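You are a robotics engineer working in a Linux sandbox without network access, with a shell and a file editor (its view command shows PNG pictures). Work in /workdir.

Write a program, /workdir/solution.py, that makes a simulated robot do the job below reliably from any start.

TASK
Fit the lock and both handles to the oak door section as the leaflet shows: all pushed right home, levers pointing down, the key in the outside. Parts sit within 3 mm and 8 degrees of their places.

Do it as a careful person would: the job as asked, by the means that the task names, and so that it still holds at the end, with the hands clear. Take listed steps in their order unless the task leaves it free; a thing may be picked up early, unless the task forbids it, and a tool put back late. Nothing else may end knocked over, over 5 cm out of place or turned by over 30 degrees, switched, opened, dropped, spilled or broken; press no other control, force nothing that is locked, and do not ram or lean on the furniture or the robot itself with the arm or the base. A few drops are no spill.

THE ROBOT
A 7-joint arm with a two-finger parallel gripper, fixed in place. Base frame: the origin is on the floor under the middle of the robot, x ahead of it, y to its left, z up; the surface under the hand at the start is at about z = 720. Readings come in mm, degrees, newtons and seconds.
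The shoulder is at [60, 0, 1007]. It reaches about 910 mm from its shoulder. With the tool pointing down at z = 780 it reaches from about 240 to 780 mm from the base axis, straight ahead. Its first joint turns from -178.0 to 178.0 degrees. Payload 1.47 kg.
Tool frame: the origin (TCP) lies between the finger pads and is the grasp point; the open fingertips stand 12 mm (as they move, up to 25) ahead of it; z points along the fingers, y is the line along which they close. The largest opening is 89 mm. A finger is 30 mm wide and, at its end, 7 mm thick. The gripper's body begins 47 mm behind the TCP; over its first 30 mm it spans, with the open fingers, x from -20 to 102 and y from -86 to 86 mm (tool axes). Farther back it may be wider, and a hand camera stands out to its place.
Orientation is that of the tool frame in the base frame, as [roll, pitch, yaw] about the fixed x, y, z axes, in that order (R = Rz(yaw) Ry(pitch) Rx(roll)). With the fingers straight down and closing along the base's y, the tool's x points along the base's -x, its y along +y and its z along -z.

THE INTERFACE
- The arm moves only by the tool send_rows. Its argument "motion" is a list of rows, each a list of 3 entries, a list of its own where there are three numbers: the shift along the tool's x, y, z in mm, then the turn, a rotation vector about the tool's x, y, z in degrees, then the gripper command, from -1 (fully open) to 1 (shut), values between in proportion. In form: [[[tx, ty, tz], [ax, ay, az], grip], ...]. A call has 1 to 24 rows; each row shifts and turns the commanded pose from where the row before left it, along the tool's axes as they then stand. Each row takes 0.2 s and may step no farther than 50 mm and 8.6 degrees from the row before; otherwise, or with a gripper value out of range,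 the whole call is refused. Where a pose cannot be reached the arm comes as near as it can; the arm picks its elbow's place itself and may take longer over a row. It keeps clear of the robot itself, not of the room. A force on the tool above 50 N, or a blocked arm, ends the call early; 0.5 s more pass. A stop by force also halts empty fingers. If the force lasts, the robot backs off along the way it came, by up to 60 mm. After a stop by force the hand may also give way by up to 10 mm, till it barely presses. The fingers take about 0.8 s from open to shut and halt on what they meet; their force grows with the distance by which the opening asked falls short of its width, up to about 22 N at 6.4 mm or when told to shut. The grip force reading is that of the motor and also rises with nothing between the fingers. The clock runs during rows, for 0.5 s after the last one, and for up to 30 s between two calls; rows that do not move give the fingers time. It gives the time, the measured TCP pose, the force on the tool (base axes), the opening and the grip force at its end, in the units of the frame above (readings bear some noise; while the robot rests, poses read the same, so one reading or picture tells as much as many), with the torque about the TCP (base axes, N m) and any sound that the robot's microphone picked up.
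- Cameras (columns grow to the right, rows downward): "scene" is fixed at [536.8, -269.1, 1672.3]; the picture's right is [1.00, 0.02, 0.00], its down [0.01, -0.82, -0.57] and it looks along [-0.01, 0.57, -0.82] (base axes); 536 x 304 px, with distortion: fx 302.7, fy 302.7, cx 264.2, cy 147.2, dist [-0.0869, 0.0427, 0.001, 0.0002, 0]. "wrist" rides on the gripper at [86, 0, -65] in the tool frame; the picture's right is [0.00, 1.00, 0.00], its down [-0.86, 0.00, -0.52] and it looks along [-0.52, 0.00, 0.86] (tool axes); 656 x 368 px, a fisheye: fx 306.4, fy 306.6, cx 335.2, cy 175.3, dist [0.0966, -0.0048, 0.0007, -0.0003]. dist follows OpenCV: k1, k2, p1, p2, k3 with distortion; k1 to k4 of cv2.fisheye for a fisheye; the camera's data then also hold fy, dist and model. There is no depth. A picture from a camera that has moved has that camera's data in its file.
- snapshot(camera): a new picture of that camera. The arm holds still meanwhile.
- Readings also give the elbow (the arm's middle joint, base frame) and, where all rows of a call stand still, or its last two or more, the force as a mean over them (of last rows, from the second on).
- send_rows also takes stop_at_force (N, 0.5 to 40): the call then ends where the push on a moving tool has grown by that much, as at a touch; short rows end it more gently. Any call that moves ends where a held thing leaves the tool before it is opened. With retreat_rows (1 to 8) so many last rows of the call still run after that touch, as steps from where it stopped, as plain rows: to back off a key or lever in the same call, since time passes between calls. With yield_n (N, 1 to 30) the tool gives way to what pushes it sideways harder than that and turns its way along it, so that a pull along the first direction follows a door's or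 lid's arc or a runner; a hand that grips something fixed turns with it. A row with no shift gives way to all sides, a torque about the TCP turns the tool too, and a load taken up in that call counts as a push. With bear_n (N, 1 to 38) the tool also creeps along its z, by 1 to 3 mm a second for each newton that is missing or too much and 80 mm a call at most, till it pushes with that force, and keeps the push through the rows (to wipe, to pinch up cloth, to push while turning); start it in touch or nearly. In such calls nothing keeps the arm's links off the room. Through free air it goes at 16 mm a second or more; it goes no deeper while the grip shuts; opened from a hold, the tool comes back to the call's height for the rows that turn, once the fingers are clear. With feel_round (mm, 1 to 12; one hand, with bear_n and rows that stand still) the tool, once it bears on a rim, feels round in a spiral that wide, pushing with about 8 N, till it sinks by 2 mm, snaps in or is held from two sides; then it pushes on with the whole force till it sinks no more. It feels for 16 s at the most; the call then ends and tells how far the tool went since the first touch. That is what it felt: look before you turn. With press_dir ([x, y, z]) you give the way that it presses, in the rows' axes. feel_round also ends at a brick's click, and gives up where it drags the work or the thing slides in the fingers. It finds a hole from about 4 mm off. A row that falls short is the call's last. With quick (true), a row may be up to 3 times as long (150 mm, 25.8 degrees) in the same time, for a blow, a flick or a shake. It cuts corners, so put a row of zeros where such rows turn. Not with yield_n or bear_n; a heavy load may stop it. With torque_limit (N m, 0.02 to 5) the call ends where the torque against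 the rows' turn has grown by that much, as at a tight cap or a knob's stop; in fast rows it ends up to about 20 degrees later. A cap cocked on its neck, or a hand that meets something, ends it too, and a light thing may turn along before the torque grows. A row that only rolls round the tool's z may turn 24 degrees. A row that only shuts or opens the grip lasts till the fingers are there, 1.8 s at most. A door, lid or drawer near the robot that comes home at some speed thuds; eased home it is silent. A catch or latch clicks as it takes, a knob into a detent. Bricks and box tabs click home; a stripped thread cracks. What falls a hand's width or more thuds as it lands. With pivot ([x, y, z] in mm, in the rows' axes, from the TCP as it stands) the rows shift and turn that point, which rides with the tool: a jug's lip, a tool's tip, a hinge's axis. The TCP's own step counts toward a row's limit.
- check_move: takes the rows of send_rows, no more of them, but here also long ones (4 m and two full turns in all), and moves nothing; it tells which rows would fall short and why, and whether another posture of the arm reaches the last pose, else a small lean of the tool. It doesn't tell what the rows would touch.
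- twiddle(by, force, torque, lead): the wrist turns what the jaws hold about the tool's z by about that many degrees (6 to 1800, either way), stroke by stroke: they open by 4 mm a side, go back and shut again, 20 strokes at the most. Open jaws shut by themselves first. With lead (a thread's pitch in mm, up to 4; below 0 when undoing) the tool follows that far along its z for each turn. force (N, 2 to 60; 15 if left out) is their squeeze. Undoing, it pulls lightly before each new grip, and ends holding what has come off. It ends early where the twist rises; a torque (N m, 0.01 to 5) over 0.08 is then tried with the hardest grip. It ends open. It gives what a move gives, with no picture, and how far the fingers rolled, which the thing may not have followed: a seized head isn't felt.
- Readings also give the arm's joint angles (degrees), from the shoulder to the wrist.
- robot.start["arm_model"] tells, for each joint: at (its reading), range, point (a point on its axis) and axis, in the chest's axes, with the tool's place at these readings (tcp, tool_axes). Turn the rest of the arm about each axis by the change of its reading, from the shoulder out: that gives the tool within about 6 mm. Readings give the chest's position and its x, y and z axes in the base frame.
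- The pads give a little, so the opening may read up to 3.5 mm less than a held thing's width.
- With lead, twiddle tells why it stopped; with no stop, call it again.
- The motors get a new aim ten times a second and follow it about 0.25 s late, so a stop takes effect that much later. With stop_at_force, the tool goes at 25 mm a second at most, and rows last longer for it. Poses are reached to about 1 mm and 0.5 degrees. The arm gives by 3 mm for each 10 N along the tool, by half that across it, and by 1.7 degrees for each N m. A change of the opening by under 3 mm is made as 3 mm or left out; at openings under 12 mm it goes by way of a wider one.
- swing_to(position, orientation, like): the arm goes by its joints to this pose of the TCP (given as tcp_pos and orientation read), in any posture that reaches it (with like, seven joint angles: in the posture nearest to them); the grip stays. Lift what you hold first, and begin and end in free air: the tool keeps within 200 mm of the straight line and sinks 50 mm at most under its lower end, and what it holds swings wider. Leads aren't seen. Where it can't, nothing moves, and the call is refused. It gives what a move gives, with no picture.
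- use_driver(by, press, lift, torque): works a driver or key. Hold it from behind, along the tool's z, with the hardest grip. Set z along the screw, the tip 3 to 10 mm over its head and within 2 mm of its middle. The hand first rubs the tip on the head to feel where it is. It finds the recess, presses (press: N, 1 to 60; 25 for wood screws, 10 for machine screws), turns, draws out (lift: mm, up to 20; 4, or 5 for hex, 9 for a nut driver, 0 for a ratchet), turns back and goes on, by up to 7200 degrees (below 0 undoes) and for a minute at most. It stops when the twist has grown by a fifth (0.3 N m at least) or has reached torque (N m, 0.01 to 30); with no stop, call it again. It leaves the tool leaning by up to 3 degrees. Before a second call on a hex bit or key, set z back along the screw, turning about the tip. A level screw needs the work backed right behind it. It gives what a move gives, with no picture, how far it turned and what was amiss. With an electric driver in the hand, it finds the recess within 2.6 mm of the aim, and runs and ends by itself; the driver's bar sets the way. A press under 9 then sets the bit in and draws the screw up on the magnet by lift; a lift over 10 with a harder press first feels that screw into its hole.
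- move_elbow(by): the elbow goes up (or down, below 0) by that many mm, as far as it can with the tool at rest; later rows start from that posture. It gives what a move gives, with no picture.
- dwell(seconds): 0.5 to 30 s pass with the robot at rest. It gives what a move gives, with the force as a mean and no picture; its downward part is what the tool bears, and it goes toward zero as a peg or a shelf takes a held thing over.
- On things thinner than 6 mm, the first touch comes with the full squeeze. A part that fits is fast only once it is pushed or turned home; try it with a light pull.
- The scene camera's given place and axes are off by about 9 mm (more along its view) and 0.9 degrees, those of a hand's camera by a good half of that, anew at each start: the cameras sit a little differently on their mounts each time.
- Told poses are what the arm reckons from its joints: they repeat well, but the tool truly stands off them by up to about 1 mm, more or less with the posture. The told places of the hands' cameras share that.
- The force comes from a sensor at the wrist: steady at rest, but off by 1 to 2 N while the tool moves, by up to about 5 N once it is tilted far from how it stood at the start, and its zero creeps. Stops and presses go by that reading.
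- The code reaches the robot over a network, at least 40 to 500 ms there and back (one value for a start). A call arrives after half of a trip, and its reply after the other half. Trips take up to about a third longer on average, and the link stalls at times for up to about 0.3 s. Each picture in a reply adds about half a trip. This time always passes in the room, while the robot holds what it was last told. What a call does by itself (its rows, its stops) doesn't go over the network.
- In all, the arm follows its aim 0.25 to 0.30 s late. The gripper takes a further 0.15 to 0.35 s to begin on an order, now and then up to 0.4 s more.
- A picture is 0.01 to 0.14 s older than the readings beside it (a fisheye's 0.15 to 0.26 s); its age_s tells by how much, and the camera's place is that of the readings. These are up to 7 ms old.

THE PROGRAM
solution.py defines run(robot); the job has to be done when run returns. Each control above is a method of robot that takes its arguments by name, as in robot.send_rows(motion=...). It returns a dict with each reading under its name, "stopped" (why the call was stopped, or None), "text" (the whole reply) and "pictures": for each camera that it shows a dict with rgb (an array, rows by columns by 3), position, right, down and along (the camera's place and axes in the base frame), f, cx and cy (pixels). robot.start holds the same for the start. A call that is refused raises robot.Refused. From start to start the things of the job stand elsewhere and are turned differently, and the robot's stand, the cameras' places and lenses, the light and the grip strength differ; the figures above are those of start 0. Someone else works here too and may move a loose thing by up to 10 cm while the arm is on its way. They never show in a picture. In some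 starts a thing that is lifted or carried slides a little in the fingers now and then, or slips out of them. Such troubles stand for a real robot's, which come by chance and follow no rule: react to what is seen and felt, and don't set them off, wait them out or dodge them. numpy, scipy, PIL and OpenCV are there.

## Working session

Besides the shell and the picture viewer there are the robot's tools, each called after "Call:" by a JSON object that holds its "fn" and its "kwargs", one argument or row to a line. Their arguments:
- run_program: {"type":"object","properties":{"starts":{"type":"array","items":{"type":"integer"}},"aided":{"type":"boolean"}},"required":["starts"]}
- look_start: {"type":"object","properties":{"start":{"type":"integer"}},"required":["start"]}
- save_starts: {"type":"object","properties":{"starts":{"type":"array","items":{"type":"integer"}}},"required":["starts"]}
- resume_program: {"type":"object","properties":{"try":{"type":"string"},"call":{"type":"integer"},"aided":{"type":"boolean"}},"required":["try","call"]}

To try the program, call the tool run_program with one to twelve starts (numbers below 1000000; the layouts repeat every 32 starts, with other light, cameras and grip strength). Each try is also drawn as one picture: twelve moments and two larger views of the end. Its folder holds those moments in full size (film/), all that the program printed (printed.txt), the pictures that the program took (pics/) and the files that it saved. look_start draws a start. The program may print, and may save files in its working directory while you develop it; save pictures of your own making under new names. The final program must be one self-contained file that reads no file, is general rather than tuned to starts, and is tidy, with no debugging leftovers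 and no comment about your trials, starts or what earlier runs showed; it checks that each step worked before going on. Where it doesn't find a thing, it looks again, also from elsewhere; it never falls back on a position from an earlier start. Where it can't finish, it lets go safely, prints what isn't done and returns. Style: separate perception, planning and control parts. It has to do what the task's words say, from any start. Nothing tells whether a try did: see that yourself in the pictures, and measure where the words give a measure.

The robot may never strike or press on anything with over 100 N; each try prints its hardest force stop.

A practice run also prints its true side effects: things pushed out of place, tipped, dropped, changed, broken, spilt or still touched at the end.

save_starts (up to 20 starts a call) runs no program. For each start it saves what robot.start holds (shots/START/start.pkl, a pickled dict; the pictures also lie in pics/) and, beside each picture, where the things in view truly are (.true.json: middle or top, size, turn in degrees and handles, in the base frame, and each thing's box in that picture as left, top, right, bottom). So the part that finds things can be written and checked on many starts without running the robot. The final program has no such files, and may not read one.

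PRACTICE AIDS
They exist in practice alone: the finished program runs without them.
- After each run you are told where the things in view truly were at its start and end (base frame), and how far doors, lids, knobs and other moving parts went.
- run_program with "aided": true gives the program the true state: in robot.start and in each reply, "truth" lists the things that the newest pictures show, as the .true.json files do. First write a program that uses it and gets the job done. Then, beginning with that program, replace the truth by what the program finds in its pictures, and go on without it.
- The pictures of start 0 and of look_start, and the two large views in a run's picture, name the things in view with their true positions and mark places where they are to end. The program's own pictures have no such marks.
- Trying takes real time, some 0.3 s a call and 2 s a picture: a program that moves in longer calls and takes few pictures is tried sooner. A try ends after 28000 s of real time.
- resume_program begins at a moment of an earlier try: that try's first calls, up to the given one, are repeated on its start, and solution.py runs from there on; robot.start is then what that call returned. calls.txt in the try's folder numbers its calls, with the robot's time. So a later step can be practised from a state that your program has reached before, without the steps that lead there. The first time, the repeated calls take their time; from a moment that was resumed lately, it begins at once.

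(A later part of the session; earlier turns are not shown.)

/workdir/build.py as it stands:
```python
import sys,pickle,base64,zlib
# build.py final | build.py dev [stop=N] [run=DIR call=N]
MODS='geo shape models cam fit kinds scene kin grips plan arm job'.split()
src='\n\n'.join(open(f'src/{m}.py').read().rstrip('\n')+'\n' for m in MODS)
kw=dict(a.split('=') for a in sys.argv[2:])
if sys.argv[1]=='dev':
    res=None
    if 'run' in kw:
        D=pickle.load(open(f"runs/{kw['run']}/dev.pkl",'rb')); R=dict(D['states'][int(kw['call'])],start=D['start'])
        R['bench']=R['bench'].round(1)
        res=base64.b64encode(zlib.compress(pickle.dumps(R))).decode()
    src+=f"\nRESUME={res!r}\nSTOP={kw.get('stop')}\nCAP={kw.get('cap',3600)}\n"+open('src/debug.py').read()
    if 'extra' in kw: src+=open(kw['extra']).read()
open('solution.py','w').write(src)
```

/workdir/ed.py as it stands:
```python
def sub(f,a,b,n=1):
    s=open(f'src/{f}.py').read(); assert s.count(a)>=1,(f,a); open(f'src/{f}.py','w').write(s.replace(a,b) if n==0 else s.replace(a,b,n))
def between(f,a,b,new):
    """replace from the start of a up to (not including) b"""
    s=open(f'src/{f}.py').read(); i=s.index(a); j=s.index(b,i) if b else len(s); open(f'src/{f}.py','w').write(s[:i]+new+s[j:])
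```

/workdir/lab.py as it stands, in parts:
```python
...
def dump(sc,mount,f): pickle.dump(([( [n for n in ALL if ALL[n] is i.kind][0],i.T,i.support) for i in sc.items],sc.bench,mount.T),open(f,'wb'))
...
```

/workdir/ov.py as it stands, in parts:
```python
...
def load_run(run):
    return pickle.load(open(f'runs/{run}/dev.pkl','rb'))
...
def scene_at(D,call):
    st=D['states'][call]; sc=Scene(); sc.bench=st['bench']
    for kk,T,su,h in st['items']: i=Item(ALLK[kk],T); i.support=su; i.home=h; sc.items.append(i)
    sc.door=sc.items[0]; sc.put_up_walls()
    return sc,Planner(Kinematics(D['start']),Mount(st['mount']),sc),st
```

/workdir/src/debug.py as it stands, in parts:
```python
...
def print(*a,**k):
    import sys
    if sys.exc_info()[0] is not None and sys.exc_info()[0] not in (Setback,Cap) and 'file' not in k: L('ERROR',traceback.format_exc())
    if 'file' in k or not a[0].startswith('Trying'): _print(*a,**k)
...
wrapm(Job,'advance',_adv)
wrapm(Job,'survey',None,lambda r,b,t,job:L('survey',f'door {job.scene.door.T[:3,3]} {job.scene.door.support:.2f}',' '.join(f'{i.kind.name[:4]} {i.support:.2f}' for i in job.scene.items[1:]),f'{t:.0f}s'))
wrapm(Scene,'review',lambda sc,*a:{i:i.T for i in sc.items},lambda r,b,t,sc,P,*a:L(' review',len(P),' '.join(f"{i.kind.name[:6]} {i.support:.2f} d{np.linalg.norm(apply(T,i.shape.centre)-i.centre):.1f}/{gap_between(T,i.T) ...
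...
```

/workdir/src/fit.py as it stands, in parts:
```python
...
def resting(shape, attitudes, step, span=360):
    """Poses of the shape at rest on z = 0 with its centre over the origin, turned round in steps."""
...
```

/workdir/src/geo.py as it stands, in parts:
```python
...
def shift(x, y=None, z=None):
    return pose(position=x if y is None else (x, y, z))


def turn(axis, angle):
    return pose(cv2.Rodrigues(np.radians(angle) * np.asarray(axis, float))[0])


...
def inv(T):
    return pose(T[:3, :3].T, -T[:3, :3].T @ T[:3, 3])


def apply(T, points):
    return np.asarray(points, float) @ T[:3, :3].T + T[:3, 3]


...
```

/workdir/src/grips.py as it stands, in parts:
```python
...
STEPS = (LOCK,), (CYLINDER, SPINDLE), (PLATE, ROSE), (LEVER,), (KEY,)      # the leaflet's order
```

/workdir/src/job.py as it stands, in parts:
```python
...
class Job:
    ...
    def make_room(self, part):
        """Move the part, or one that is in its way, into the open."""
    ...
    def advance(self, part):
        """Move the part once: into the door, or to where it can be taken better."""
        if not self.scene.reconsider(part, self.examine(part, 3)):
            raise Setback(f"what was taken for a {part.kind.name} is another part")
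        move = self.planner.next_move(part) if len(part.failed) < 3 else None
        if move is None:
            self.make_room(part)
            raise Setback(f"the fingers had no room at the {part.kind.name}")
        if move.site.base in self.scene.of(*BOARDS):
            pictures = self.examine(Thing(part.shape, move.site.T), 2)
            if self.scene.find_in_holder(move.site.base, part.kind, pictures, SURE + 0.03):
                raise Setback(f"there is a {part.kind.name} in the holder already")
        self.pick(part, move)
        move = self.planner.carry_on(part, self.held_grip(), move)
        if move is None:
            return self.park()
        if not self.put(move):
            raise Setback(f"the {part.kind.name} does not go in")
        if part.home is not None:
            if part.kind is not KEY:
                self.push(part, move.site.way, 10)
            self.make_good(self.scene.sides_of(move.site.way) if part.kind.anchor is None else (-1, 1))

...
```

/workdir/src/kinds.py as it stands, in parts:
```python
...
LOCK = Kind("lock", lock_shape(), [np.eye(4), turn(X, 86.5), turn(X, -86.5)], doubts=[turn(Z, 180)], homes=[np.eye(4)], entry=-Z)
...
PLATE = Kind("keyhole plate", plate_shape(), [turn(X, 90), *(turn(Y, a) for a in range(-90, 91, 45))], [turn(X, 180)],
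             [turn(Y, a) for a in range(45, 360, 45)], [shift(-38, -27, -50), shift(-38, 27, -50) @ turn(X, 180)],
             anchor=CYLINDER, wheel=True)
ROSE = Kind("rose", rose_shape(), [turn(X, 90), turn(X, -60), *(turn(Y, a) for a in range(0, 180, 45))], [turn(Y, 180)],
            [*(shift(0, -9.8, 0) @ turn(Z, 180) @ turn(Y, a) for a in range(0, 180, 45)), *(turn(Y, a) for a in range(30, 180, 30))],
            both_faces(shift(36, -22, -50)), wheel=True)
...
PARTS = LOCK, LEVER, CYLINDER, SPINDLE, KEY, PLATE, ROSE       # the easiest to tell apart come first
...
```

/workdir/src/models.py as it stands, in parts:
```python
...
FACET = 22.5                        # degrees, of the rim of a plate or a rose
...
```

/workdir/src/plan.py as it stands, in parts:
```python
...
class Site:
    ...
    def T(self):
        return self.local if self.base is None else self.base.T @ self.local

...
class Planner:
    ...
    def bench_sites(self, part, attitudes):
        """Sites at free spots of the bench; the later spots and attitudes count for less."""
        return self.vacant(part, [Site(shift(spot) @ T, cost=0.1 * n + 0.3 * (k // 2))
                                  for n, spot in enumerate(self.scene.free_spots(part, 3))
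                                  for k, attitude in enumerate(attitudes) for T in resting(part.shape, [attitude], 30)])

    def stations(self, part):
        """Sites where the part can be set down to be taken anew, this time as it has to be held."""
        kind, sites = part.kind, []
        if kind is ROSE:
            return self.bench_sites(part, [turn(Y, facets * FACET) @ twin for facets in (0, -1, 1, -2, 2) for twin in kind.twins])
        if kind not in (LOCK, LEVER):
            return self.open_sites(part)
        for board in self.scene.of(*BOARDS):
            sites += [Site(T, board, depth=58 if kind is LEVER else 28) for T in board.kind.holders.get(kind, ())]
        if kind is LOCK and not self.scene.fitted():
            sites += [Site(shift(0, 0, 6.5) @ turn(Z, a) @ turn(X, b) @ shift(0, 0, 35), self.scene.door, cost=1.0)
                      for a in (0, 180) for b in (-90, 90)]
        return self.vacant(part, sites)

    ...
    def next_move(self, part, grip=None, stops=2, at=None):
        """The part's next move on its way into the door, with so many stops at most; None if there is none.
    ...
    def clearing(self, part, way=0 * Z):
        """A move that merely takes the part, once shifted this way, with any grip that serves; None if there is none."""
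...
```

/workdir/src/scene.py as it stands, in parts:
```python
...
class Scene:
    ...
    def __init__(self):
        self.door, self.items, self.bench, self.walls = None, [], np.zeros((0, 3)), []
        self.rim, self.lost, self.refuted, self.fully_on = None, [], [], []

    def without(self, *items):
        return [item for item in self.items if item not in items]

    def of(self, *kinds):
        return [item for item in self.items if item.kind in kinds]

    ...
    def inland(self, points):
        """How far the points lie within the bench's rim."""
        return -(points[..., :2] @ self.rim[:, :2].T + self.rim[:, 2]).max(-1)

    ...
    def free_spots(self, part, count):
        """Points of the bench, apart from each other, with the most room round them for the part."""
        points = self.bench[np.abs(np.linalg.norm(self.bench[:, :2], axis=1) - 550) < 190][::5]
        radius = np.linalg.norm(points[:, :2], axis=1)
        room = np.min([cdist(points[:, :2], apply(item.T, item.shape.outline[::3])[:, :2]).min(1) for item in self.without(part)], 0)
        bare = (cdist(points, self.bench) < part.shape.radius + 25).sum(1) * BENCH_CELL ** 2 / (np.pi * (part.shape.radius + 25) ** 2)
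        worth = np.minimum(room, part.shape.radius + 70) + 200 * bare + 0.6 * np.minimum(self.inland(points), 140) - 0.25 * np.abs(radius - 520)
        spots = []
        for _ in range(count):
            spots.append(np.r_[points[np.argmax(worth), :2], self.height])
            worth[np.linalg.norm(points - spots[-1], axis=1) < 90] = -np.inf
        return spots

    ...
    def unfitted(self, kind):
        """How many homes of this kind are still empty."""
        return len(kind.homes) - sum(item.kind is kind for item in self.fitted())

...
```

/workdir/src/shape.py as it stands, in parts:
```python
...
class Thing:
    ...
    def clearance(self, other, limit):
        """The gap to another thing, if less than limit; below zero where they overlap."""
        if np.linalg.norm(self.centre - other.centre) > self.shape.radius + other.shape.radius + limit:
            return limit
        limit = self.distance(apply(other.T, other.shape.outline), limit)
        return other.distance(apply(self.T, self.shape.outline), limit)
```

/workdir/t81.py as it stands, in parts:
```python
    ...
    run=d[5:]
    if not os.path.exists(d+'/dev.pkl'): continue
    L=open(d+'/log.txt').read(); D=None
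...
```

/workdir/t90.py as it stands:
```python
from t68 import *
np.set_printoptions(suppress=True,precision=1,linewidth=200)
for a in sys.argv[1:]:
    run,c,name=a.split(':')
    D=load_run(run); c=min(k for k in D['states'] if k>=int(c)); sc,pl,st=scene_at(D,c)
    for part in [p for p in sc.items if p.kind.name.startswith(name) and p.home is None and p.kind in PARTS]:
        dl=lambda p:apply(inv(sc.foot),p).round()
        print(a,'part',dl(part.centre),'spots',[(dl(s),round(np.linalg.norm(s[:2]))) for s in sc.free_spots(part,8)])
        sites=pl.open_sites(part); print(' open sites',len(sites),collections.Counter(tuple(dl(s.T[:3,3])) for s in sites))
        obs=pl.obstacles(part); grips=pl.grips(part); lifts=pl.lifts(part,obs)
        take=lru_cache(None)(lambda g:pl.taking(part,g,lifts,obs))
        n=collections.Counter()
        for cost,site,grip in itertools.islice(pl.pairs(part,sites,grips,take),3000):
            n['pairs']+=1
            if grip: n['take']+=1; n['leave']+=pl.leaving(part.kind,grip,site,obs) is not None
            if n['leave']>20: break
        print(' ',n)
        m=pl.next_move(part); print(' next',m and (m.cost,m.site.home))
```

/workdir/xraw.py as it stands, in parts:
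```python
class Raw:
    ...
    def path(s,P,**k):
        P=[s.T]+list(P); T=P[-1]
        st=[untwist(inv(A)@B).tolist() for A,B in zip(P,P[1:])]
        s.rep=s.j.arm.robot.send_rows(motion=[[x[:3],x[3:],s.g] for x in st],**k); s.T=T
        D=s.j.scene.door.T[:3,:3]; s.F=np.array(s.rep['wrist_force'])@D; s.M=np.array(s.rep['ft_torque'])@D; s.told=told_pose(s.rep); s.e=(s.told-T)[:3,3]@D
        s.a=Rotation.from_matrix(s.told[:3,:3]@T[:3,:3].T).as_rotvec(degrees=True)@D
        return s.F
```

```bash
cd /workdir && cp -r src bak/src_052 && python3 - <<'E'
from ed import *
sub('plan','''        if kind is ROSE:
            return self.bench_sites(part, [turn(Y, facets * FACET) @ twin for facets in (0, -1, 1, -2, 2) for twin in kind.twins])
''','''        if kind.wheel:
            lying, standing = kind.attitudes[:kind is PLATE], [turn(Y, facets * FACET) for facets in (0, -1, 1, -2, 2)]
            return self.bench_sites(part, [attitude @ twin for attitude in (*lying, *standing) for twin in kind.twins])
''')
sub('scene','''        self.rim, self.lost, self.refuted, self.fully_on = None, [], [], []''','''        self.rim, self.lost, self.refuted, self.fully_on, self.dead_ends = None, [], [], [], []''')
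sub('scene','''        """Points of the bench, apart from each other, with the most room round them for the part."""''','''        """Points of the bench, apart from each other and from dead ends, with the most room round them for the part."""''')
sub('scene','''        spots = []
        for _ in range(count):
            spots.append''','''        worth -= 60 * (cdist(points, np.reshape(self.dead_ends, (-1, 3))) < 70).sum(1)
        spots = []
        for _ in range(count):
            spots.append''')
sub('job','''        if move is None:
            self.make_room(part)
''','''        if move is None:
            self.scene.dead_ends.append(part.centre)
            self.make_room(part)
''')
E
python3 t90.py 052_start100:220:keyh 052_start100:471:keyh | grep -E "next|Counter\(\{'p"
cat > t91.py <<'E'
# regrip coverage: random attitudes at open spots / holders, over the scenes of many runs
from t68 import *
seed,n,names=int(sys.argv[1]),int(sys.argv[2]),sys.argv[3].split(',')
rng=np.random.default_rng(seed); runs=[d[5:] for d in sorted(glob.glob('runs/05[02]_start*')+glob.glob('runs/049_start*')) if os.path.exists(d+'/dev.pkl')]
Ds={}
for it in range(n):
    run=runs[rng.integers(len(runs))]; name=names[it%len(names)]; kind=[k for k in PARTS if k.name==name or k.name.startswith(name+'h') or k.name[:4]==name[:4] and len(name)>3][0]
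    if run not in Ds: D=load_run(run); Ds[run]=dict(states=D['states'],start=D['start'])
    D=Ds[run]; cands=[]
    for c in D['states']:
        sc,pl,st=scene_at(D,c)
        nxt=next(filter(None,([k for k in ks if sc.unfitted(k)] for ks in STEPS)),[])
        if kind in nxt and [p for p in sc.of(kind) if p.home is None]: cands.append(c)
    if not cands: continue
    c=cands[rng.integers(len(cands))]; sc,pl,st=scene_at(D,c); part=[p for p in sc.of(kind) if p.home is None][0]
    atts=list(kind.attitudes[:2 if kind is ROSE else 1])*3+[turn(Y,22.5*k) for k in range(16)] if kind.wheel else kind.attitudes
    atts=[a for a in atts if not(kind is LOCK and a[2,2]>0.9)]
    a=atts[rng.integers(len(atts))]@kind.twins[rng.integers(len(kind.twins))]
    for _ in range(200):
        p=sc.bench[rng.integers(len(sc.bench))].copy(); p[2]=sc.height
        yaw=rng.uniform(0,360); part.T=shift(p)@turn(Z,yaw)@resting(kind.shape,[a],360)[0]
        if sc.inland(p)>40 and np.linalg.norm(p[:2])<760 and abs(apply(inv(sc.foot),p)[1])<400 and all(part.clearance(o,12)>=12 for o in sc.without(part)): break
    t=time.process_time(); m=pl.next_move(part); t=time.process_time()-t
    extra='' if m else f'clear {pl.clearing(part) is not None}'
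    print(run,c,kind.name.replace(' ','_'),'at',apply(inv(sc.foot),p).round()[:2],'r',round(np.linalg.norm(p[:2])),'up',part.T[2,:3].round(2),'NONE' if m is None else f"{'home' if m.site.home is not None else 'st'} {m.cost:.1f}",extra,f'{t:.0f}s',flush=True)
    if m is None: pickle.dump((run,c,sc.items.index(part),part.T),open(f'/tmp/none_{seed}_{it}.pkl','wb')); print('   saved',f'{seed}_{it}')
E
(timeout 500 python3 t91.py 1 60 keyhole > /tmp/a1.txt 2>&1 &) ; timeout 500 python3 t91.py 2 70 cylinder,spindle,key > /tmp/a2.txt 2>&1; sleep 20; for f in /tmp/a1.txt /tmp/a2.txt; do grep -c ' at ' $f; grep -A1 NONE $f | grep -v '^--' | cut -c1-150; tail -2 $f; done
```

```text
  Counter({'pairs': 358})
 next (np.float64(1.3587082014210998), 0)
  Counter({'pairs': 68})
 next (np.float64(6.067950599022054), None)
 next (np.float64(6.950753300901681), None)
6
049_start12 1462 keyhole_plate at [-90. 180.] r 447 up [ 0.92 -0.    0.38] st 6.9  5s
050_start12 218 keyhole_plate at [111. 119.] r 633 up [-0.38  0.   -0.92] home 3.0  2s
69
050_start40 789 key at [-180.  -30.] r 441 up [0. 0. 1.] NONE clear False 0s
   saved 2_23
049_start19 158 spindle at [-171.  -10.] r 463 up [0. 0. 1.] NONE clear False 0s
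   saved 2_28
049_start16 729 key at [ 40. 200.] r 569 up [0. 0. 1.] home 2.4  0s
050_start39 94 cylinder at [ -90. -180.] r 451 up [0.14 0.   0.99] home 5.6  1s
```

```bash
cd /workdir && cat /tmp/a1.txt | cut -c1-200; awk '{print $3,$(NF-2),$(NF-1),$NF}' /tmp/a2.txt | sort | awk '{printf "%s; ", $0}' | fold -w 220; pgrep -fa t91
```

```text
050_start12 319 keyhole_plate at [-149.  229.] r 409 up [ 0.92 -0.    0.38] st 6.2  5s
049_start20 279 keyhole_plate at [181.  90.] r 751 up [0. 1. 0.] st 11.2  3s
050_start55 274 keyhole_plate at [150.  79.] r 720 up [0.92 0.   0.38] st 8.2  15s
050_start39 394 keyhole_plate at [-150.  140.] r 414 up [ 0.92  0.   -0.38] st 8.2  30s
049_start12 1462 keyhole_plate at [-90. 180.] r 447 up [ 0.92 -0.    0.38] st 6.9  5s
050_start12 218 keyhole_plate at [111. 119.] r 633 up [-0.38  0.   -0.92] home 3.0  2s
    saved 2_23 saved 2_23;     saved 2_28 saved 2_28; cylinder home 2.9 0s; cylinder home 2.9 0s; cylinder home 2.9 1s; cylinder home 2.9 1s; cylinder home 2.9 1s; cylinder home 2.9 1s; cylinder home 2.9 1s; cylinder hom
e 2.9 2s; cylinder home 2.9 2s; cylinder home 2.9 2s; cylinder home 2.9 2s; cylinder home 3.2 1s; cylinder home 3.6 1s; cylinder home 4.1 2s; cylinder home 4.1 3s; cylinder home 4.2 2s; cylinder home 4.2 3s; cylinder hom
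e 5.2 2s; cylinder home 5.6 1s; cylinder home 5.6 1s; cylinder st 11.0 1s; cylinder st 11.0 1s; cylinder st 11.0 1s; cylinder st 11.1 1s; key clear False 0s; key home 2.2 0s; key home 2.2 0s; key home 2.2 0s; key home 2.
2 0s; key home 2.2 0s; key home 2.2 0s; key home 2.2 0s; key home 2.2 0s; key home 2.2 0s; key home 2.2 0s; key home 2.2 0s; key home 2.2 0s; key home 2.4 0s; key home 2.5 0s; key home 2.5 0s; key home 2.9 0s; key st 7.5
 1s; key st 7.5 1s; key st 7.5 1s; key st 7.5 1s; key st 7.7 1s; spindle clear False 0s; spindle home 3.1 0s; spindle home 3.1 0s; spindle home 3.1 0s; spindle home 3.1 0s; spindle home 3.1 0s; spindle home 3.1 0s; spind
le home 3.1 0s; spindle home 3.1 0s; spindle home 3.1 0s; spindle home 3.1 0s; spindle home 3.1 0s; spindle home 3.1 0s; spindle home 3.1 0s; spindle home 3.1 0s; spindle home 3.1 0s; spindle home 3.1 0s; spindle home 3.
1 0s; spindle home 3.1 0s; spindle home 3.1 0s; spindle home 3.1 0s; spindle st 11.5 1s; spindle st 11.5 1s; 12125 timeout 500 python3 t91.py 1 60 keyhole
```

```bash
cd /workdir && timeout 480 python3 t91.py 3 60 rose,lever,lock > /tmp/a3.txt 2>&1; for f in /tmp/a1.txt /tmp/a3.txt; do grep -c ' at ' $f; grep -A1 NONE $f | grep -v '^--' | cut -c1-150; grep ' at ' $f | awk '{printf "%s %s %s %s; ", substr($3,1,4),$(NF-2),$(NF-1),$NF}' | fold -w 220; echo; done
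```

```text
20
keyh st 6.2 5s; keyh st 11.2 3s; keyh st 8.2 15s; keyh st 8.2 30s; keyh st 6.9 5s; keyh home 3.0 2s; keyh st 8.3 33s; keyh home 1.4 2s; keyh st 11.3 4s; keyh st 7.3 4s; keyh home 1.4 4s; keyh home 2.4 2s; keyh home 5.5 5
s; keyh st 6.4 3s; keyh st 11.3 8s; keyh st 9.4 21s; keyh st 8.6 29s; keyh st 5.4 2s; keyh st 6.6 5s; keyh st 6.3 2s; 
60
049_start29 37 lock at [630. 490.] r 1213 up [ 0.   -1.    0.06] NONE clear False 0s
   saved 3_2
052_start68 36 lock at [249. 500.] r 1001 up [ 0.   -1.    0.06] NONE clear False 0s
   saved 3_8
050_start60 37 lock at [671. 610.] r 1405 up [0.   1.   0.06] NONE clear False 0s
   saved 3_11
050_start56 36 lock at [299. 620.] r 1064 up [ 0.   -1.    0.06] NONE clear False 0s
   saved 3_29
049_start27 37 lock at [ 150. -201.] r 764 up [0.   1.   0.06] NONE clear False 0s
   saved 3_38
050_start61 35 lock at [407. 250.] r 938 up [0.   1.   0.06] NONE clear False 0s
   saved 3_50
049_start29 37 lock at [250. 410.] r 828 up [ 0.   -1.    0.06] NONE clear False 0s
   saved 3_56
rose home 3.3 3s; leve st 7.3 1s; lock clear False 0s; rose home 3.2 1s; leve st 10.9 2s; lock st 10.1 0s; rose home 1.3 2s; leve st 9.6 2s; lock clear False 0s; rose st 10.4 4s; leve st 9.7 1s; lock clear False 0s; rose
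 st 4.9 2s; leve st 7.3 1s; lock st 9.7 0s; rose home 2.5 2s; leve st 9.6 1s; lock st 9.7 0s; rose st 16.6 7s; leve st 13.4 3s; lock st 9.7 0s; rose st 6.2 10s; leve st 9.7 1s; lock st 9.7 0s; rose st 9.9 1s; leve st 7.3
 1s; lock st 10.2 1s; rose home 1.6 2s; leve st 9.7 1s; lock clear False 0s; rose st 5.1 3s; leve st 7.3 1s; lock st 11.8 1s; rose home 3.4 2s; leve st 7.5 1s; lock st 9.8 0s; rose st 10.0 4s; leve st 7.8 1s; lock clear 
False 0s; rose home 2.9 4s; leve st 13.3 2s; lock st 9.7 0s; rose st 9.9 3s; leve st 7.8 2s; lock st 9.7 1s; rose st 9.9 4s; leve st 7.2 1s; lock st 10.3 0s; rose home 3.1 2s; leve st 10.4 1s; lock clear False 0s; rose s
t 5.1 3s; leve st 7.2 1s; lock st 9.7 0s; rose home 2.3 2s; leve st 7.2 1s; lock clear False 0s; rose st 6.0 2s; leve st 7.3 1s; lock st 9.7 0s; 
```

```bash
cd /workdir && sed -i 's/^    t=time.process_time(); m=pl.next_move(part)/    if it<int(os.environ.get("SKIP",0)): continue\n    print(it,run,c,apply(inv(sc.foot),p).round()[:2],part.T[2,:3].round(2),file=sys.stderr,flush=True)\n    t=time.process_time(); m=pl.next_move(part)/' t91.py && (SKIP=20 timeout 400 python3 t91.py 1 60 keyhole > /tmp/a1.txt 2>/tmp/e1.txt &) ; timeout 400 python3 t91.py 4 60 keyhole > /tmp/a4.txt 2>/tmp/e4.txt; sleep 3; for k in 1 4; do f=/tmp/a$k.txt; grep -c ' at ' $f; grep -A1 NONE $f | grep -v '^--' | cut -c1-150; grep ' at ' $f | awk '{printf "%s %s %s; ", $(NF-2),$(NF-1),$NF}' | fold -w 220; echo; tail -1 /tmp/e$k.txt; done
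```

```text
60
st 5.4 7s; st 5.9 3s; home 2.4 2s; home 3.4 0s; st 8.4 19s; home 3.4 1s; home 3.5 1s; st 6.7 4s; home 2.4 2s; st 6.5 4s; st 11.2 3s; home 2.4 1s; home 1.6 4s; home 5.4 2s; home 1.4 2s; st 8.3 16s; st 6.2 1s; st 8.0 11s; 
st 5.4 2s; st 8.7 3s; home 2.6 2s; home 2.4 0s; st 6.7 6s; st 12.8 2s; st 6.7 5s; home 3.5 1s; home 3.4 2s; st 7.0 3s; home 1.4 1s; home 1.6 2s; st 5.6 5s; home 1.6 1s; home 5.4 2s; st 6.7 4s; home 5.4 4s; home 1.8 2s; h
ome 3.2 1s; home 1.6 2s; home 1.6 2s; st 9.7 31s; home 2.6 3s; home 2.4 0s; st 6.7 6s; st 12.8 2s; st 6.7 6s; home 3.5 1s; home 3.4 2s; st 7.0 3s; home 1.4 2s; home 1.6 2s; st 5.6 5s; home 1.6 1s; home 5.4 2s; st 6.7 4s;
 home 5.4 4s; home 1.8 2s; home 3.2 1s; home 1.6 2s; home 1.6 2s; st 9.7 31s; 
59 049_start18 218 [ -1. -90.] [ 1. -0.  0.]
60
st 6.3 11s; st 5.9 4s; home 2.4 3s; st 8.5 14s; st 8.3 9s; st 8.5 7s; st 8.7 11s; home 5.5 5s; st 7.4 5s; home 2.4 1s; st 5.6 2s; home 5.7 3s; home 1.4 1s; st 5.1 2s; st 6.8 4s; st 5.6 1s; st 7.2 3s; st 6.9 4s; home 1.4 
2s; home 1.6 3s; st 8.7 12s; st 6.2 3s; home 5.4 2s; st 8.6 5s; st 6.3 7s; home 1.4 2s; home 2.4 1s; st 7.0 3s; home 5.5 5s; st 8.3 6s; st 6.5 3s; st 11.8 9s; home 2.4 1s; home 1.6 3s; home 1.4 1s; home 5.4 2s; home 4.3 
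1s; st 12.2 2s; st 7.2 3s; st 8.6 8s; st 6.9 4s; home 2.4 1s; st 7.0 4s; home 5.4 8s; st 7.2 6s; st 5.1 3s; home 5.3 2s; home 5.6 4s; st 6.2 4s; st 8.3 3s; st 6.6 5s; st 8.3 11s; st 8.1 5s; home 3.4 1s; home 5.9 6s; st 5
.6 2s; st 8.6 8s; home 1.4 1s; st 10.3 3s; home 5.4 2s; 
59 050_start12 319 [-159.  229.] [ 0. -1. -0.]
```

```bash
cd /workdir && pkill -f t91.py; python3 build.py dev cap=4500 && cp -r src bak/src_053
```

```text
(no output)
```

Call:
{"fn": "run_program", "kwargs": {
  "starts": [100,132,128,129,130,131,144,145,147,154,155,159],
  "aided": true
}}

```text
start 100: the program ran to its end; ended at 1489 s after 895 calls; force stops 0; side effects: none; picture: runs/053_start100/film.png
truly, at the start (base frame, mm): sash lock middle [256.0, 720.0, 772.0], turned -26.0 degrees; square spindle middle [686.0, 311.0, 747.0], turned -34.0 degrees; lock cylinder middle [652.0, 243.0, 751.0], turned -34.0 degrees; lever rose middle [228.0, 533.0, 754.0], turned 17.0 degrees; keyhole plate middle [337.0, 669.0, 754.0], turned -26.0 degrees; steel lever middle [353.0, 557.0, 735.0], turned -36.0 degrees; lever rose middle [575.0, 360.0, 754.0], turned 39.0 degrees; keyhole plate middle [571.0, 274.0, 754.0], turned -34.0 degrees; steel lever middle [486.0, 180.0, 791.0], turned -34.0 degrees; door key middle [600.0, 188.0, 747.0], turned -34.0 degrees
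truly, at the end (base frame, mm): sash lock middle [442.0, 435.0, 879.0], turned -45.0 degrees; lock cylinder middle [415.0, 408.0, 860.0], turned -45.0 degrees; lever rose middle [482.0, 446.0, 860.0], turned -45.0 degrees; keyhole plate middle [396.0, 428.0, 859.0], turned -45.0 degrees; steel lever middle [426.0, 504.0, 806.0], turned 135.0 degrees; lever rose middle [453.0, 475.0, 860.0], turned 135.0 degrees; keyhole plate middle [435.0, 389.0, 859.0], turned -45.0 degrees; steel lever middle [510.0, 417.0, 806.0], turned -46.0 degrees; door key middle [531.0, 313.0, 728.0], turned 145.0 degrees; lock board middle [288.0, 671.0, 752.0], turned -26.0 degrees; leaflet middle [785.0, 455.0, 853.0], turned -45.0 degrees; cylinder board middle [597.0, 232.0, 752.0], turned -34.0 degrees
truly, parts that move: brown sample box lid flap turns from 90 (shut) to 0 (open) degrees: 0 at the start, 0 to 0 on the way, 0 at the end
All parts are fitted and home.

start 132: the program ran to its end; ended at 1870 s after 978 calls; force stops 0; side effects: none; picture: runs/053_start132/film.png
truly, at the start (base frame, mm): sash lock middle [257.0, 720.0, 772.0], turned -26.0 degrees; square spindle middle [686.0, 311.0, 747.0], turned -34.0 degrees; lock cylinder middle [652.0, 243.0, 751.0], turned -34.0 degrees; lever rose middle [228.0, 533.0, 754.0], turned 17.0 degrees; keyhole plate middle [337.0, 669.0, 754.0], turned -26.0 degrees; steel lever middle [353.0, 556.0, 735.0], turned -36.0 degrees; lever rose middle [575.0, 360.0, 754.0], turned 39.0 degrees; keyhole plate middle [571.0, 274.0, 754.0], turned -34.0 degrees; steel lever middle [486.0, 180.0, 791.0], turned -34.0 degrees; door key middle [600.0, 188.0, 747.0], turned -34.0 degrees
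truly, at the end (base frame, mm): sash lock middle [442.0, 435.0, 879.0], turned -45.0 degrees; lock cylinder middle [414.0, 408.0, 860.0], turned -45.0 degrees; lever rose middle [453.0, 475.0, 860.0], turned 135.0 degrees; steel lever middle [424.0, 503.0, 807.0], turned 134.0 degrees; keyhole plate middle [395.0, 428.0, 859.0], turned -45.0 degrees; steel lever middle [511.0, 417.0, 806.0], turned -46.0 degrees; lock board middle [285.0, 670.0, 752.0], turned -26.0 degrees; leaflet middle [786.0, 455.0, 853.0], turned -45.0 degrees; cylinder board middle [597.0, 232.0, 752.0], turned -34.0 degrees
truly, parts that move: brown sample box lid flap turns from 90 (shut) to 0 (open) degrees: 0 at the start, 0 to 0 on the way, 0 at the end
All parts are fitted and home.

start 128: the program ran to its end; ended at 1627 s after 911 calls; force stops 0; side effects: none; picture: runs/053_start128/film.png
truly, at the start (base frame, mm): sash lock middle [323.0, 626.0, 772.0], turned -58.0 degrees; square spindle middle [792.0, 146.0, 747.0], turned -42.0 degrees; lock cylinder middle [750.0, 84.0, 751.0], turned -42.0 degrees; lever rose middle [389.0, 368.0, 745.0], turned -162.0 degrees; keyhole plate middle [364.0, 541.0, 754.0], turned -58.0 degrees; steel lever middle [227.0, 367.0, 730.0], turned 128.0 degrees; lever rose middle [510.0, 235.0, 745.0], turned 64.0 degrees; keyhole plate middle [673.0, 125.0, 754.0], turned -42.0 degrees; steel lever middle [459.0, 165.0, 729.0], turned -4.0 degrees; door key middle [691.0, 36.0, 747.0], turned -42.0 degrees
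truly, at the end (base frame, mm): sash lock middle [477.0, 329.0, 879.0], turned -45.0 degrees; lock cylinder middle [450.0, 302.0, 860.0], turned -45.0 degrees; keyhole plate middle [431.0, 321.0, 859.0], turned -45.0 degrees; steel lever middle [459.0, 397.0, 806.0], turned 136.0 degrees; lever rose middle [488.0, 369.0, 860.0], turned 135.0 degrees; steel lever middle [546.0, 312.0, 806.0], turned -44.0 degrees; lock board middle [323.0, 568.0, 752.0], turned -58.0 degrees
truly, parts that move: brown sample box lid flap turns from 90 (shut) to 0 (open) degrees: 0 at the start, 0 to 0 on the way, 0 at the end
All parts are fitted and home.

start 129: the program ran to its end; ended at 1744 s after 982 calls; force stops 0; side effects: none; picture: runs/053_start129/film.png
truly, at the start (base frame, mm): sash lock middle [221.0, 747.0, 772.0], turned -179.0 degrees; square spindle middle [579.0, 327.0, 747.0], turned -37.0 degrees; lock cylinder middle [541.0, 261.0, 751.0], turned -37.0 degrees; lever rose middle [70.0, 700.0, 731.0], turned -31.0 degrees; keyhole plate middle [190.0, 582.0, 754.0], turned -46.0 degrees; steel lever middle [112.0, 483.0, 791.0], turned 134.0 degrees; lever rose middle [326.0, 532.0, 745.0], turned 1.0 degrees; keyhole plate middle [461.0, 297.0, 754.0], turned -37.0 degrees; steel lever middle [296.0, 199.0, 734.0], turned 126.0 degrees; door key middle [486.0, 209.0, 747.0], turned -37.0 degrees
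truly, at the end (base frame, mm): sash lock middle [371.0, 434.0, 879.0], turned -45.0 degrees; lock cylinder middle [344.0, 408.0, 860.0], turned -45.0 degrees; lever rose middle [382.0, 475.0, 860.0], turned 135.0 degrees; keyhole plate middle [324.0, 428.0, 859.0], turned -44.0 degrees; steel lever middle [440.0, 418.0, 806.0], turned -45.0 degrees; steel lever middle [353.0, 503.0, 806.0], turned 135.0 degrees; lock board middle [144.0, 601.0, 752.0], turned -46.0 degrees; cylinder board middle [484.0, 253.0, 752.0], turned -37.0 degrees; leaflet middle [717.0, 455.0, 853.0], turned -45.0 degrees
truly, parts that move: brown sample box lid flap turns from 90 (shut) to 0 (open) degrees: 0 at the start, 0 to 0 on the way, 0 at the end; brown sample box right lid wing turns from 90 (shut) to 0 (open) degrees: 0 at the start, 0 to 0 on the way, 0 at the end
All parts are fitted and home.

start 130: the program ran to its end; ended at 3304 s after 1681 calls; force stops 0; side effects: none; picture: runs/053_start130/film.png
truly, at the start (base frame, mm): sash lock middle [-8.0, 745.0, 763.0], turned 129.0 degrees; square spindle middle [608.0, 304.0, 747.0], turned -45.0 degrees; lock cylinder middle [562.0, 244.0, 751.0], turned -45.0 degrees; lever rose middle [244.0, 786.0, 731.0], turned -132.0 degrees; keyhole plate middle [131.0, 649.0, 754.0], turned -47.0 degrees; steel lever middle [159.0, 515.0, 729.0], turned 154.0 degrees; lever rose middle [304.0, 278.0, 745.0], turned 59.0 degrees; keyhole plate middle [488.0, 290.0, 754.0], turned -45.0 degrees; steel lever middle [335.0, 448.0, 738.0], turned -8.0 degrees; door key middle [501.0, 200.0, 747.0], turned -45.0 degrees
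truly, at the end (base frame, mm): sash lock middle [300.0, 506.0, 879.0], turned -45.0 degrees; lock cylinder middle [273.0, 479.0, 860.0], turned -45.0 degrees; lever rose middle [301.0, 556.0, 856.0], turned 134.0 degrees; keyhole plate middle [293.0, 459.0, 859.0], turned -45.0 degrees; steel lever middle [275.0, 584.0, 804.0], turned 134.0 degrees; lever rose middle [341.0, 516.0, 860.0], turned -46.0 degrees; keyhole plate middle [254.0, 499.0, 859.0], turned -45.0 degrees; steel lever middle [365.0, 491.0, 805.0], turned -46.0 degrees; door key middle [302.0, 459.0, 859.0], turned -45.0 degrees; lock board middle [86.0, 668.0, 752.0], turned -47.0 degrees; leaflet middle [641.0, 533.0, 853.0], turned -44.0 degrees
truly, parts that move: brown sample box lid flap turns from 90 (shut) to 0 (open) degrees: 0 at the start, 0 to 0 on the way, 0 at the end; brown sample box right lid wing turns from 90 (shut) to 0 (open) degrees: 0 at the start, 0 to 0 on the way, 0 at the end; brown sample box lid turns from 90 (shut) to 0 (open) degrees: 0 at the start, 0 to 0 on the way, 0 at the end; brown sample box left lid wing turns from 90 (shut) to 0 (open) degrees: 0 at the start, 0 to 0 on the way, 0 at the end
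Not all parts could be pushed right home.

start 131: the program ran to its end; ended at 2403 s after 1295 calls; force stops 0; side effects: none; picture: runs/053_start131/film.png
truly, at the start (base frame, mm): sash lock middle [512.0, 298.0, 772.0], turned -95.0 degrees; square spindle middle [563.0, -392.0, 747.0], turned -89.0 degrees; lock cylinder middle [488.0, -403.0, 751.0], turned -89.0 degrees; lever rose middle [372.0, 133.0, 731.0], turned 95.0 degrees; keyhole plate middle [494.0, 204.0, 754.0], turned -95.0 degrees; steel lever middle [278.0, 54.0, 729.0], turned 40.0 degrees; lever rose middle [265.0, -223.0, 745.0], turned -4.0 degrees; keyhole plate middle [466.0, -318.0, 754.0], turned -89.0 degrees; steel lever middle [364.0, -235.0, 734.0], turned -4.0 degrees; door key middle [413.0, -392.0, 747.0], turned -89.0 degrees
truly, at the end (base frame, mm): sash lock middle [470.0, -55.0, 879.0], turned -90.0 degrees; lock cylinder middle [432.0, -55.0, 860.0], turned -89.0 degrees; lever rose middle [506.0, -76.0, 860.0], turned -90.0 degrees; keyhole plate middle [432.0, -82.0, 859.0], turned -90.0 degrees; steel lever middle [505.0, 5.0, 806.0], turned 90.0 degrees; lever rose middle [506.0, -34.0, 860.0], turned 90.0 degrees; keyhole plate middle [432.0, -27.0, 859.0], turned -90.0 degrees; steel lever middle [507.0, -116.0, 806.0], turned -89.0 degrees; door key middle [438.0, -90.0, 859.0], turned -92.0 degrees; lock board middle [477.0, 251.0, 752.0], turned -95.0 degrees
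truly, parts that move: brown sample box lid flap turns from 90 (shut) to 0 (open) degrees: 0 at the start, 0 to 0 on the way, 0 at the end; brown sample box lid turns from 90 (shut) to 0 (open) degrees: 0 at the start, 0 to 0 on the way, 0 at the end; brown sample box left lid wing turns from 90 (shut) to 0 (open) degrees: 0 at the start, 0 to 0 on the way, 0 at the end; brown sample box right lid wing turns from 90 (shut) to 0 (open) degrees: 0 at the start, 0 to 0 on the way, 0 at the end; brown sample box back wall turns from 90 (shut) to 0 (open) degrees: -0 at the start, -0 to -0 on the way, -0 at the end
All parts are fitted and home.

start 144: the program ran to its end; ended at 1592 s after 904 calls; force stops 0; side effects: none; picture: runs/053_start144/film.png
truly, at the start (base frame, mm): sash lock middle [498.0, 231.0, 772.0], turned 96.0 degrees; square spindle middle [605.0, -420.0, 747.0], turned -90.0 degrees; lock cylinder middle [530.0, -430.0, 751.0], turned -90.0 degrees; lever rose middle [321.0, -13.0, 745.0], turned 3.0 degrees; keyhole plate middle [541.0, 166.0, 754.0], turned -87.0 degrees; steel lever middle [297.0, 36.0, 729.0], turned 88.0 degrees; lever rose middle [652.0, -32.0, 745.0], turned 33.0 degrees; keyhole plate middle [510.0, -345.0, 754.0], turned -90.0 degrees; steel lever middle [429.0, -226.0, 729.0], turned -67.0 degrees; door key middle [455.0, -417.0, 747.0], turned -90.0 degrees
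truly, at the end (base frame, mm): sash lock middle [520.0, -105.0, 879.0], turned -90.0 degrees; lock cylinder middle [481.0, -104.0, 860.0], turned -90.0 degrees; lever rose middle [556.0, -126.0, 860.0], turned -90.0 degrees; keyhole plate middle [482.0, -132.0, 859.0], turned -90.0 degrees; steel lever middle [556.0, -45.0, 806.0], turned 90.0 degrees; lever rose middle [556.0, -84.0, 860.0], turned 90.0 degrees; keyhole plate middle [482.0, -78.0, 859.0], turned -90.0 degrees; steel lever middle [555.0, -166.0, 806.0], turned -90.0 degrees; door key middle [488.0, -138.0, 859.0], turned -90.0 degrees; lock board middle [518.0, 210.0, 752.0], turned -87.0 degrees
truly, parts that move: brown sample box lid flap turns from 90 (shut) to 0 (open) degrees: 0 at the start, 0 to 0 on the way, 0 at the end; brown sample box left lid wing turns from 90 (shut) to 0 (open) degrees: 0 at the start, 0 to 0 on the way, 0 at the end; brown sample box lid turns from 90 (shut) to 0 (open) degrees: 0 at the start, 0 to 0 on the way, 0 at the end; brown sample box right lid wing turns from 90 (shut) to 0 (open) degrees: 0 at the start, 0 to 0 on the way, 0 at the end
All parts are fitted and home.

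start 145: the program ran to its end; ended at 1808 s after 1048 calls; force stops 0; side effects: none; picture: runs/053_start145/film.png
truly, at the start (base frame, mm): sash lock middle [301.0, 591.0, 772.0], turned -50.0 degrees; square spindle middle [802.0, 164.0, 747.0], turned -44.0 degrees; lock cylinder middle [757.0, 103.0, 751.0], turned -44.0 degrees; lever rose middle [505.0, 505.0, 745.0], turned -72.0 degrees; keyhole plate middle [369.0, 582.0, 754.0], turned -48.0 degrees; steel lever middle [331.0, 346.0, 736.0], turned 58.0 degrees; lever rose middle [642.0, 99.0, 754.0], turned 66.0 degrees; keyhole plate middle [682.0, 148.0, 754.0], turned -44.0 degrees; steel lever middle [515.0, 194.0, 729.0], turned -31.0 degrees; door key middle [696.0, 58.0, 747.0], turned -44.0 degrees
truly, at the end (base frame, mm): sash lock middle [513.0, 364.0, 879.0], turned -45.0 degrees; lock cylinder middle [485.0, 337.0, 860.0], turned -45.0 degrees; keyhole plate middle [467.0, 356.0, 859.0], turned -45.0 degrees; steel lever middle [581.0, 346.0, 806.0], turned -45.0 degrees; lever rose middle [524.0, 404.0, 860.0], turned 135.0 degrees; steel lever middle [495.0, 432.0, 807.0], turned 135.0 degrees; lock board middle [324.0, 602.0, 752.0], turned -48.0 degrees; leaflet middle [839.0, 403.0, 853.0], turned -46.0 degrees
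truly, parts that move: brown sample box lid flap turns from 90 (shut) to 0 (open) degrees: 0 at the start, 0 to 0 on the way, 0 at the end
All parts are fitted and home.

start 147: the program ran to its end; ended at 2045 s after 1135 calls; force stops 0; side effects: none; picture: runs/053_start147/film.png
truly, at the start (base frame, mm): sash lock middle [317.0, 590.0, 772.0], turned 119.0 degrees; square spindle middle [821.0, 173.0, 747.0], turned -52.0 degrees; lock cylinder middle [767.0, 119.0, 751.0], turned -52.0 degrees; lever rose middle [471.0, 647.0, 745.0], turned 116.0 degrees; keyhole plate middle [318.0, 523.0, 754.0], turned -51.0 degrees; steel lever middle [339.0, 334.0, 729.0], turned -166.0 degrees; lever rose middle [601.0, 331.0, 745.0], turned 35.0 degrees; keyhole plate middle [700.0, 174.0, 754.0], turned -52.0 degrees; steel lever middle [467.0, 151.0, 729.0], turned -34.0 degrees; door key middle [701.0, 83.0, 747.0], turned -52.0 degrees
truly, at the end (base frame, mm): sash lock middle [513.0, 364.0, 879.0], turned -45.0 degrees; lock cylinder middle [486.0, 338.0, 860.0], turned -45.0 degrees; lever rose middle [524.0, 404.0, 860.0], turned 135.0 degrees; keyhole plate middle [467.0, 357.0, 859.0], turned -45.0 degrees; steel lever middle [581.0, 346.0, 806.0], turned -45.0 degrees; lever rose middle [553.0, 375.0, 860.0], turned -45.0 degrees; keyhole plate middle [505.0, 318.0, 859.0], turned -45.0 degrees; steel lever middle [496.0, 432.0, 807.0], turned 135.0 degrees; door key middle [514.0, 318.0, 859.0], turned -45.0 degrees; lock board middle [274.0, 545.0, 752.0], turned -51.0 degrees; leaflet middle [858.0, 370.0, 853.0], turned -45.0 degrees
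truly, parts that move: brown sample box lid flap turns from 90 (shut) to 0 (open) degrees: 0 at the start, 0 to 0 on the way, 0 at the end; brown sample box right lid wing turns from 90 (shut) to 0 (open) degrees: 0 at the start, 0 to 0 on the way, 0 at the end; brown sample box lid turns from 90 (shut) to 0 (open) degrees: 0 at the start, 0 to 0 on the way, 0 at the end; brown sample box left lid wing turns from 90 (shut) to 0 (open) degrees: 0 at the start, 0 to 0 on the way, 0 at the end
All parts are fitted and home.

start 154: the program ran to its end; ended at 1568 s after 914 calls; force stops 0; side effects: none; picture: runs/053_start154/film.png
truly, at the start (base frame, mm): sash lock middle [146.0, 680.0, 731.0], turned 141.0 degrees; square spindle middle [760.0, 237.0, 747.0], turned -45.0 degrees; lock cylinder middle [714.0, 177.0, 751.0], turned -45.0 degrees; lever rose middle [447.0, 576.0, 745.0], turned -145.0 degrees; keyhole plate middle [301.0, 562.0, 754.0], turned -45.0 degrees; steel lever middle [246.0, 393.0, 729.0], turned 125.0 degrees; lever rose middle [531.0, 266.0, 745.0], turned -29.0 degrees; keyhole plate middle [640.0, 223.0, 754.0], turned -45.0 degrees; steel lever middle [413.0, 155.0, 712.0], turned 150.0 degrees; door key middle [652.0, 133.0, 747.0], turned -45.0 degrees
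truly, at the end (base frame, mm): sash lock middle [477.0, 399.0, 879.0], turned -45.0 degrees; lock cylinder middle [450.0, 372.0, 860.0], turned -44.0 degrees; lever rose middle [488.0, 439.0, 860.0], turned 135.0 degrees; keyhole plate middle [430.0, 392.0, 859.0], turned -45.0 degrees; steel lever middle [460.0, 468.0, 807.0], turned 135.0 degrees; lever rose middle [517.0, 411.0, 860.0], turned -45.0 degrees; keyhole plate middle [470.0, 353.0, 859.0], turned -45.0 degrees; steel lever middle [545.0, 381.0, 806.0], turned -45.0 degrees; door key middle [479.0, 353.0, 859.0], turned -44.0 degrees; lock board middle [255.0, 580.0, 752.0], turned -45.0 degrees; leaflet middle [823.0, 406.0, 853.0], turned -45.0 degrees; cylinder board middle [658.0, 177.0, 752.0], turned -45.0 degrees
truly, parts that move: brown sample box lid flap turns from 90 (shut) to 0 (open) degrees: 0 at the start, 0 to 0 on the way, 0 at the end
All parts are fitted and home.

start 155: the program ran to its end; ended at 1669 s after 985 calls; force stops 0; side effects: none; picture: runs/053_start155/film.png
truly, at the start (base frame, mm): sash lock middle [186.0, 634.0, 772.0], turned -41.0 degrees; square spindle middle [702.0, 185.0, 747.0], turned -50.0 degrees; lock cylinder middle [650.0, 129.0, 751.0], turned -50.0 degrees; lever rose middle [213.0, 472.0, 754.0], turned -43.0 degrees; keyhole plate middle [251.0, 563.0, 754.0], turned -41.0 degrees; steel lever middle [273.0, 363.0, 729.0], turned -169.0 degrees; lever rose middle [741.0, 81.0, 745.0], turned -2.0 degrees; keyhole plate middle [581.0, 181.0, 754.0], turned -50.0 degrees; steel lever middle [425.0, 201.0, 731.0], turned 144.0 degrees; door key middle [585.0, 90.0, 747.0], turned -50.0 degrees
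truly, at the end (base frame, mm): sash lock middle [442.0, 364.0, 879.0], turned -45.0 degrees; lock cylinder middle [415.0, 336.0, 860.0], turned -45.0 degrees; lever rose middle [482.0, 375.0, 860.0], turned -45.0 degrees; keyhole plate middle [434.0, 318.0, 859.0], turned -45.0 degrees; steel lever middle [510.0, 347.0, 806.0], turned -45.0 degrees; lever rose middle [453.0, 404.0, 860.0], turned 135.0 degrees; keyhole plate middle [395.0, 356.0, 859.0], turned -45.0 degrees; steel lever middle [424.0, 432.0, 806.0], turned 135.0 degrees; door key middle [464.0, 253.0, 724.0], turned 61.0 degrees; lock board middle [204.0, 577.0, 752.0], turned -42.0 degrees
truly, parts that move: brown sample box lid flap turns from 90 (shut) to 0 (open) degrees: 0 at the start, 0 to 0 on the way, 0 at the end
All parts are fitted and home.

start 159: the program ran to its end; ended at 1480 s after 881 calls; force stops 0; side effects: none; picture: runs/053_start159/film.png
truly, at the start (base frame, mm): sash lock middle [441.0, 715.0, 763.0], turned -102.0 degrees; square spindle middle [753.0, 230.0, 747.0], turned -33.0 degrees; lock cylinder middle [721.0, 161.0, 751.0], turned -33.0 degrees; lever rose middle [358.0, 607.0, 754.0], turned -41.0 degrees; keyhole plate middle [311.0, 558.0, 754.0], turned -28.0 degrees; steel lever middle [268.0, 439.0, 791.0], turned 152.0 degrees; lever rose middle [477.0, 225.0, 745.0], turned -14.0 degrees; keyhole plate middle [639.0, 191.0, 754.0], turned -33.0 degrees; steel lever middle [556.0, 96.0, 791.0], turned -33.0 degrees; door key middle [670.0, 105.0, 747.0], turned -33.0 degrees
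truly, at the end (base frame, mm): sash lock middle [477.0, 400.0, 879.0], turned -45.0 degrees; lock cylinder middle [450.0, 372.0, 860.0], turned -45.0 degrees; lever rose middle [488.0, 439.0, 860.0], turned 135.0 degrees; keyhole plate middle [430.0, 392.0, 859.0], turned -45.0 degrees; steel lever middle [460.0, 467.0, 806.0], turned 135.0 degrees; lever rose middle [517.0, 410.0, 860.0], turned -45.0 degrees; keyhole plate middle [470.0, 353.0, 859.0], turned -45.0 degrees; steel lever middle [546.0, 383.0, 806.0], turned -44.0 degrees; door key middle [479.0, 353.0, 859.0], turned -45.0 degrees; lock board middle [262.0, 561.0, 752.0], turned -28.0 degrees; leaflet middle [823.0, 405.0, 853.0], turned -45.0 degrees
truly, parts that move: brown sample box lid flap turns from 90 (shut) to 0 (open) degrees: 0 at the start, 0 to 0 on the way, 0 at the end; brown sample box right lid wing turns from 90 (shut) to 0 (open) degrees: 0 at the start, 0 to 0 on the way, 0 at the end; brown sample box lid turns from 90 (shut) to 0 (open) degrees: 0 at the start, 0 to 0 on the way, 0 at the end; brown sample box left lid wing turns from 90 (shut) to 0 (open) degrees: 0 at the start, 0 to 0 on the way, 0 at the end
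All parts are fitted and home.
```

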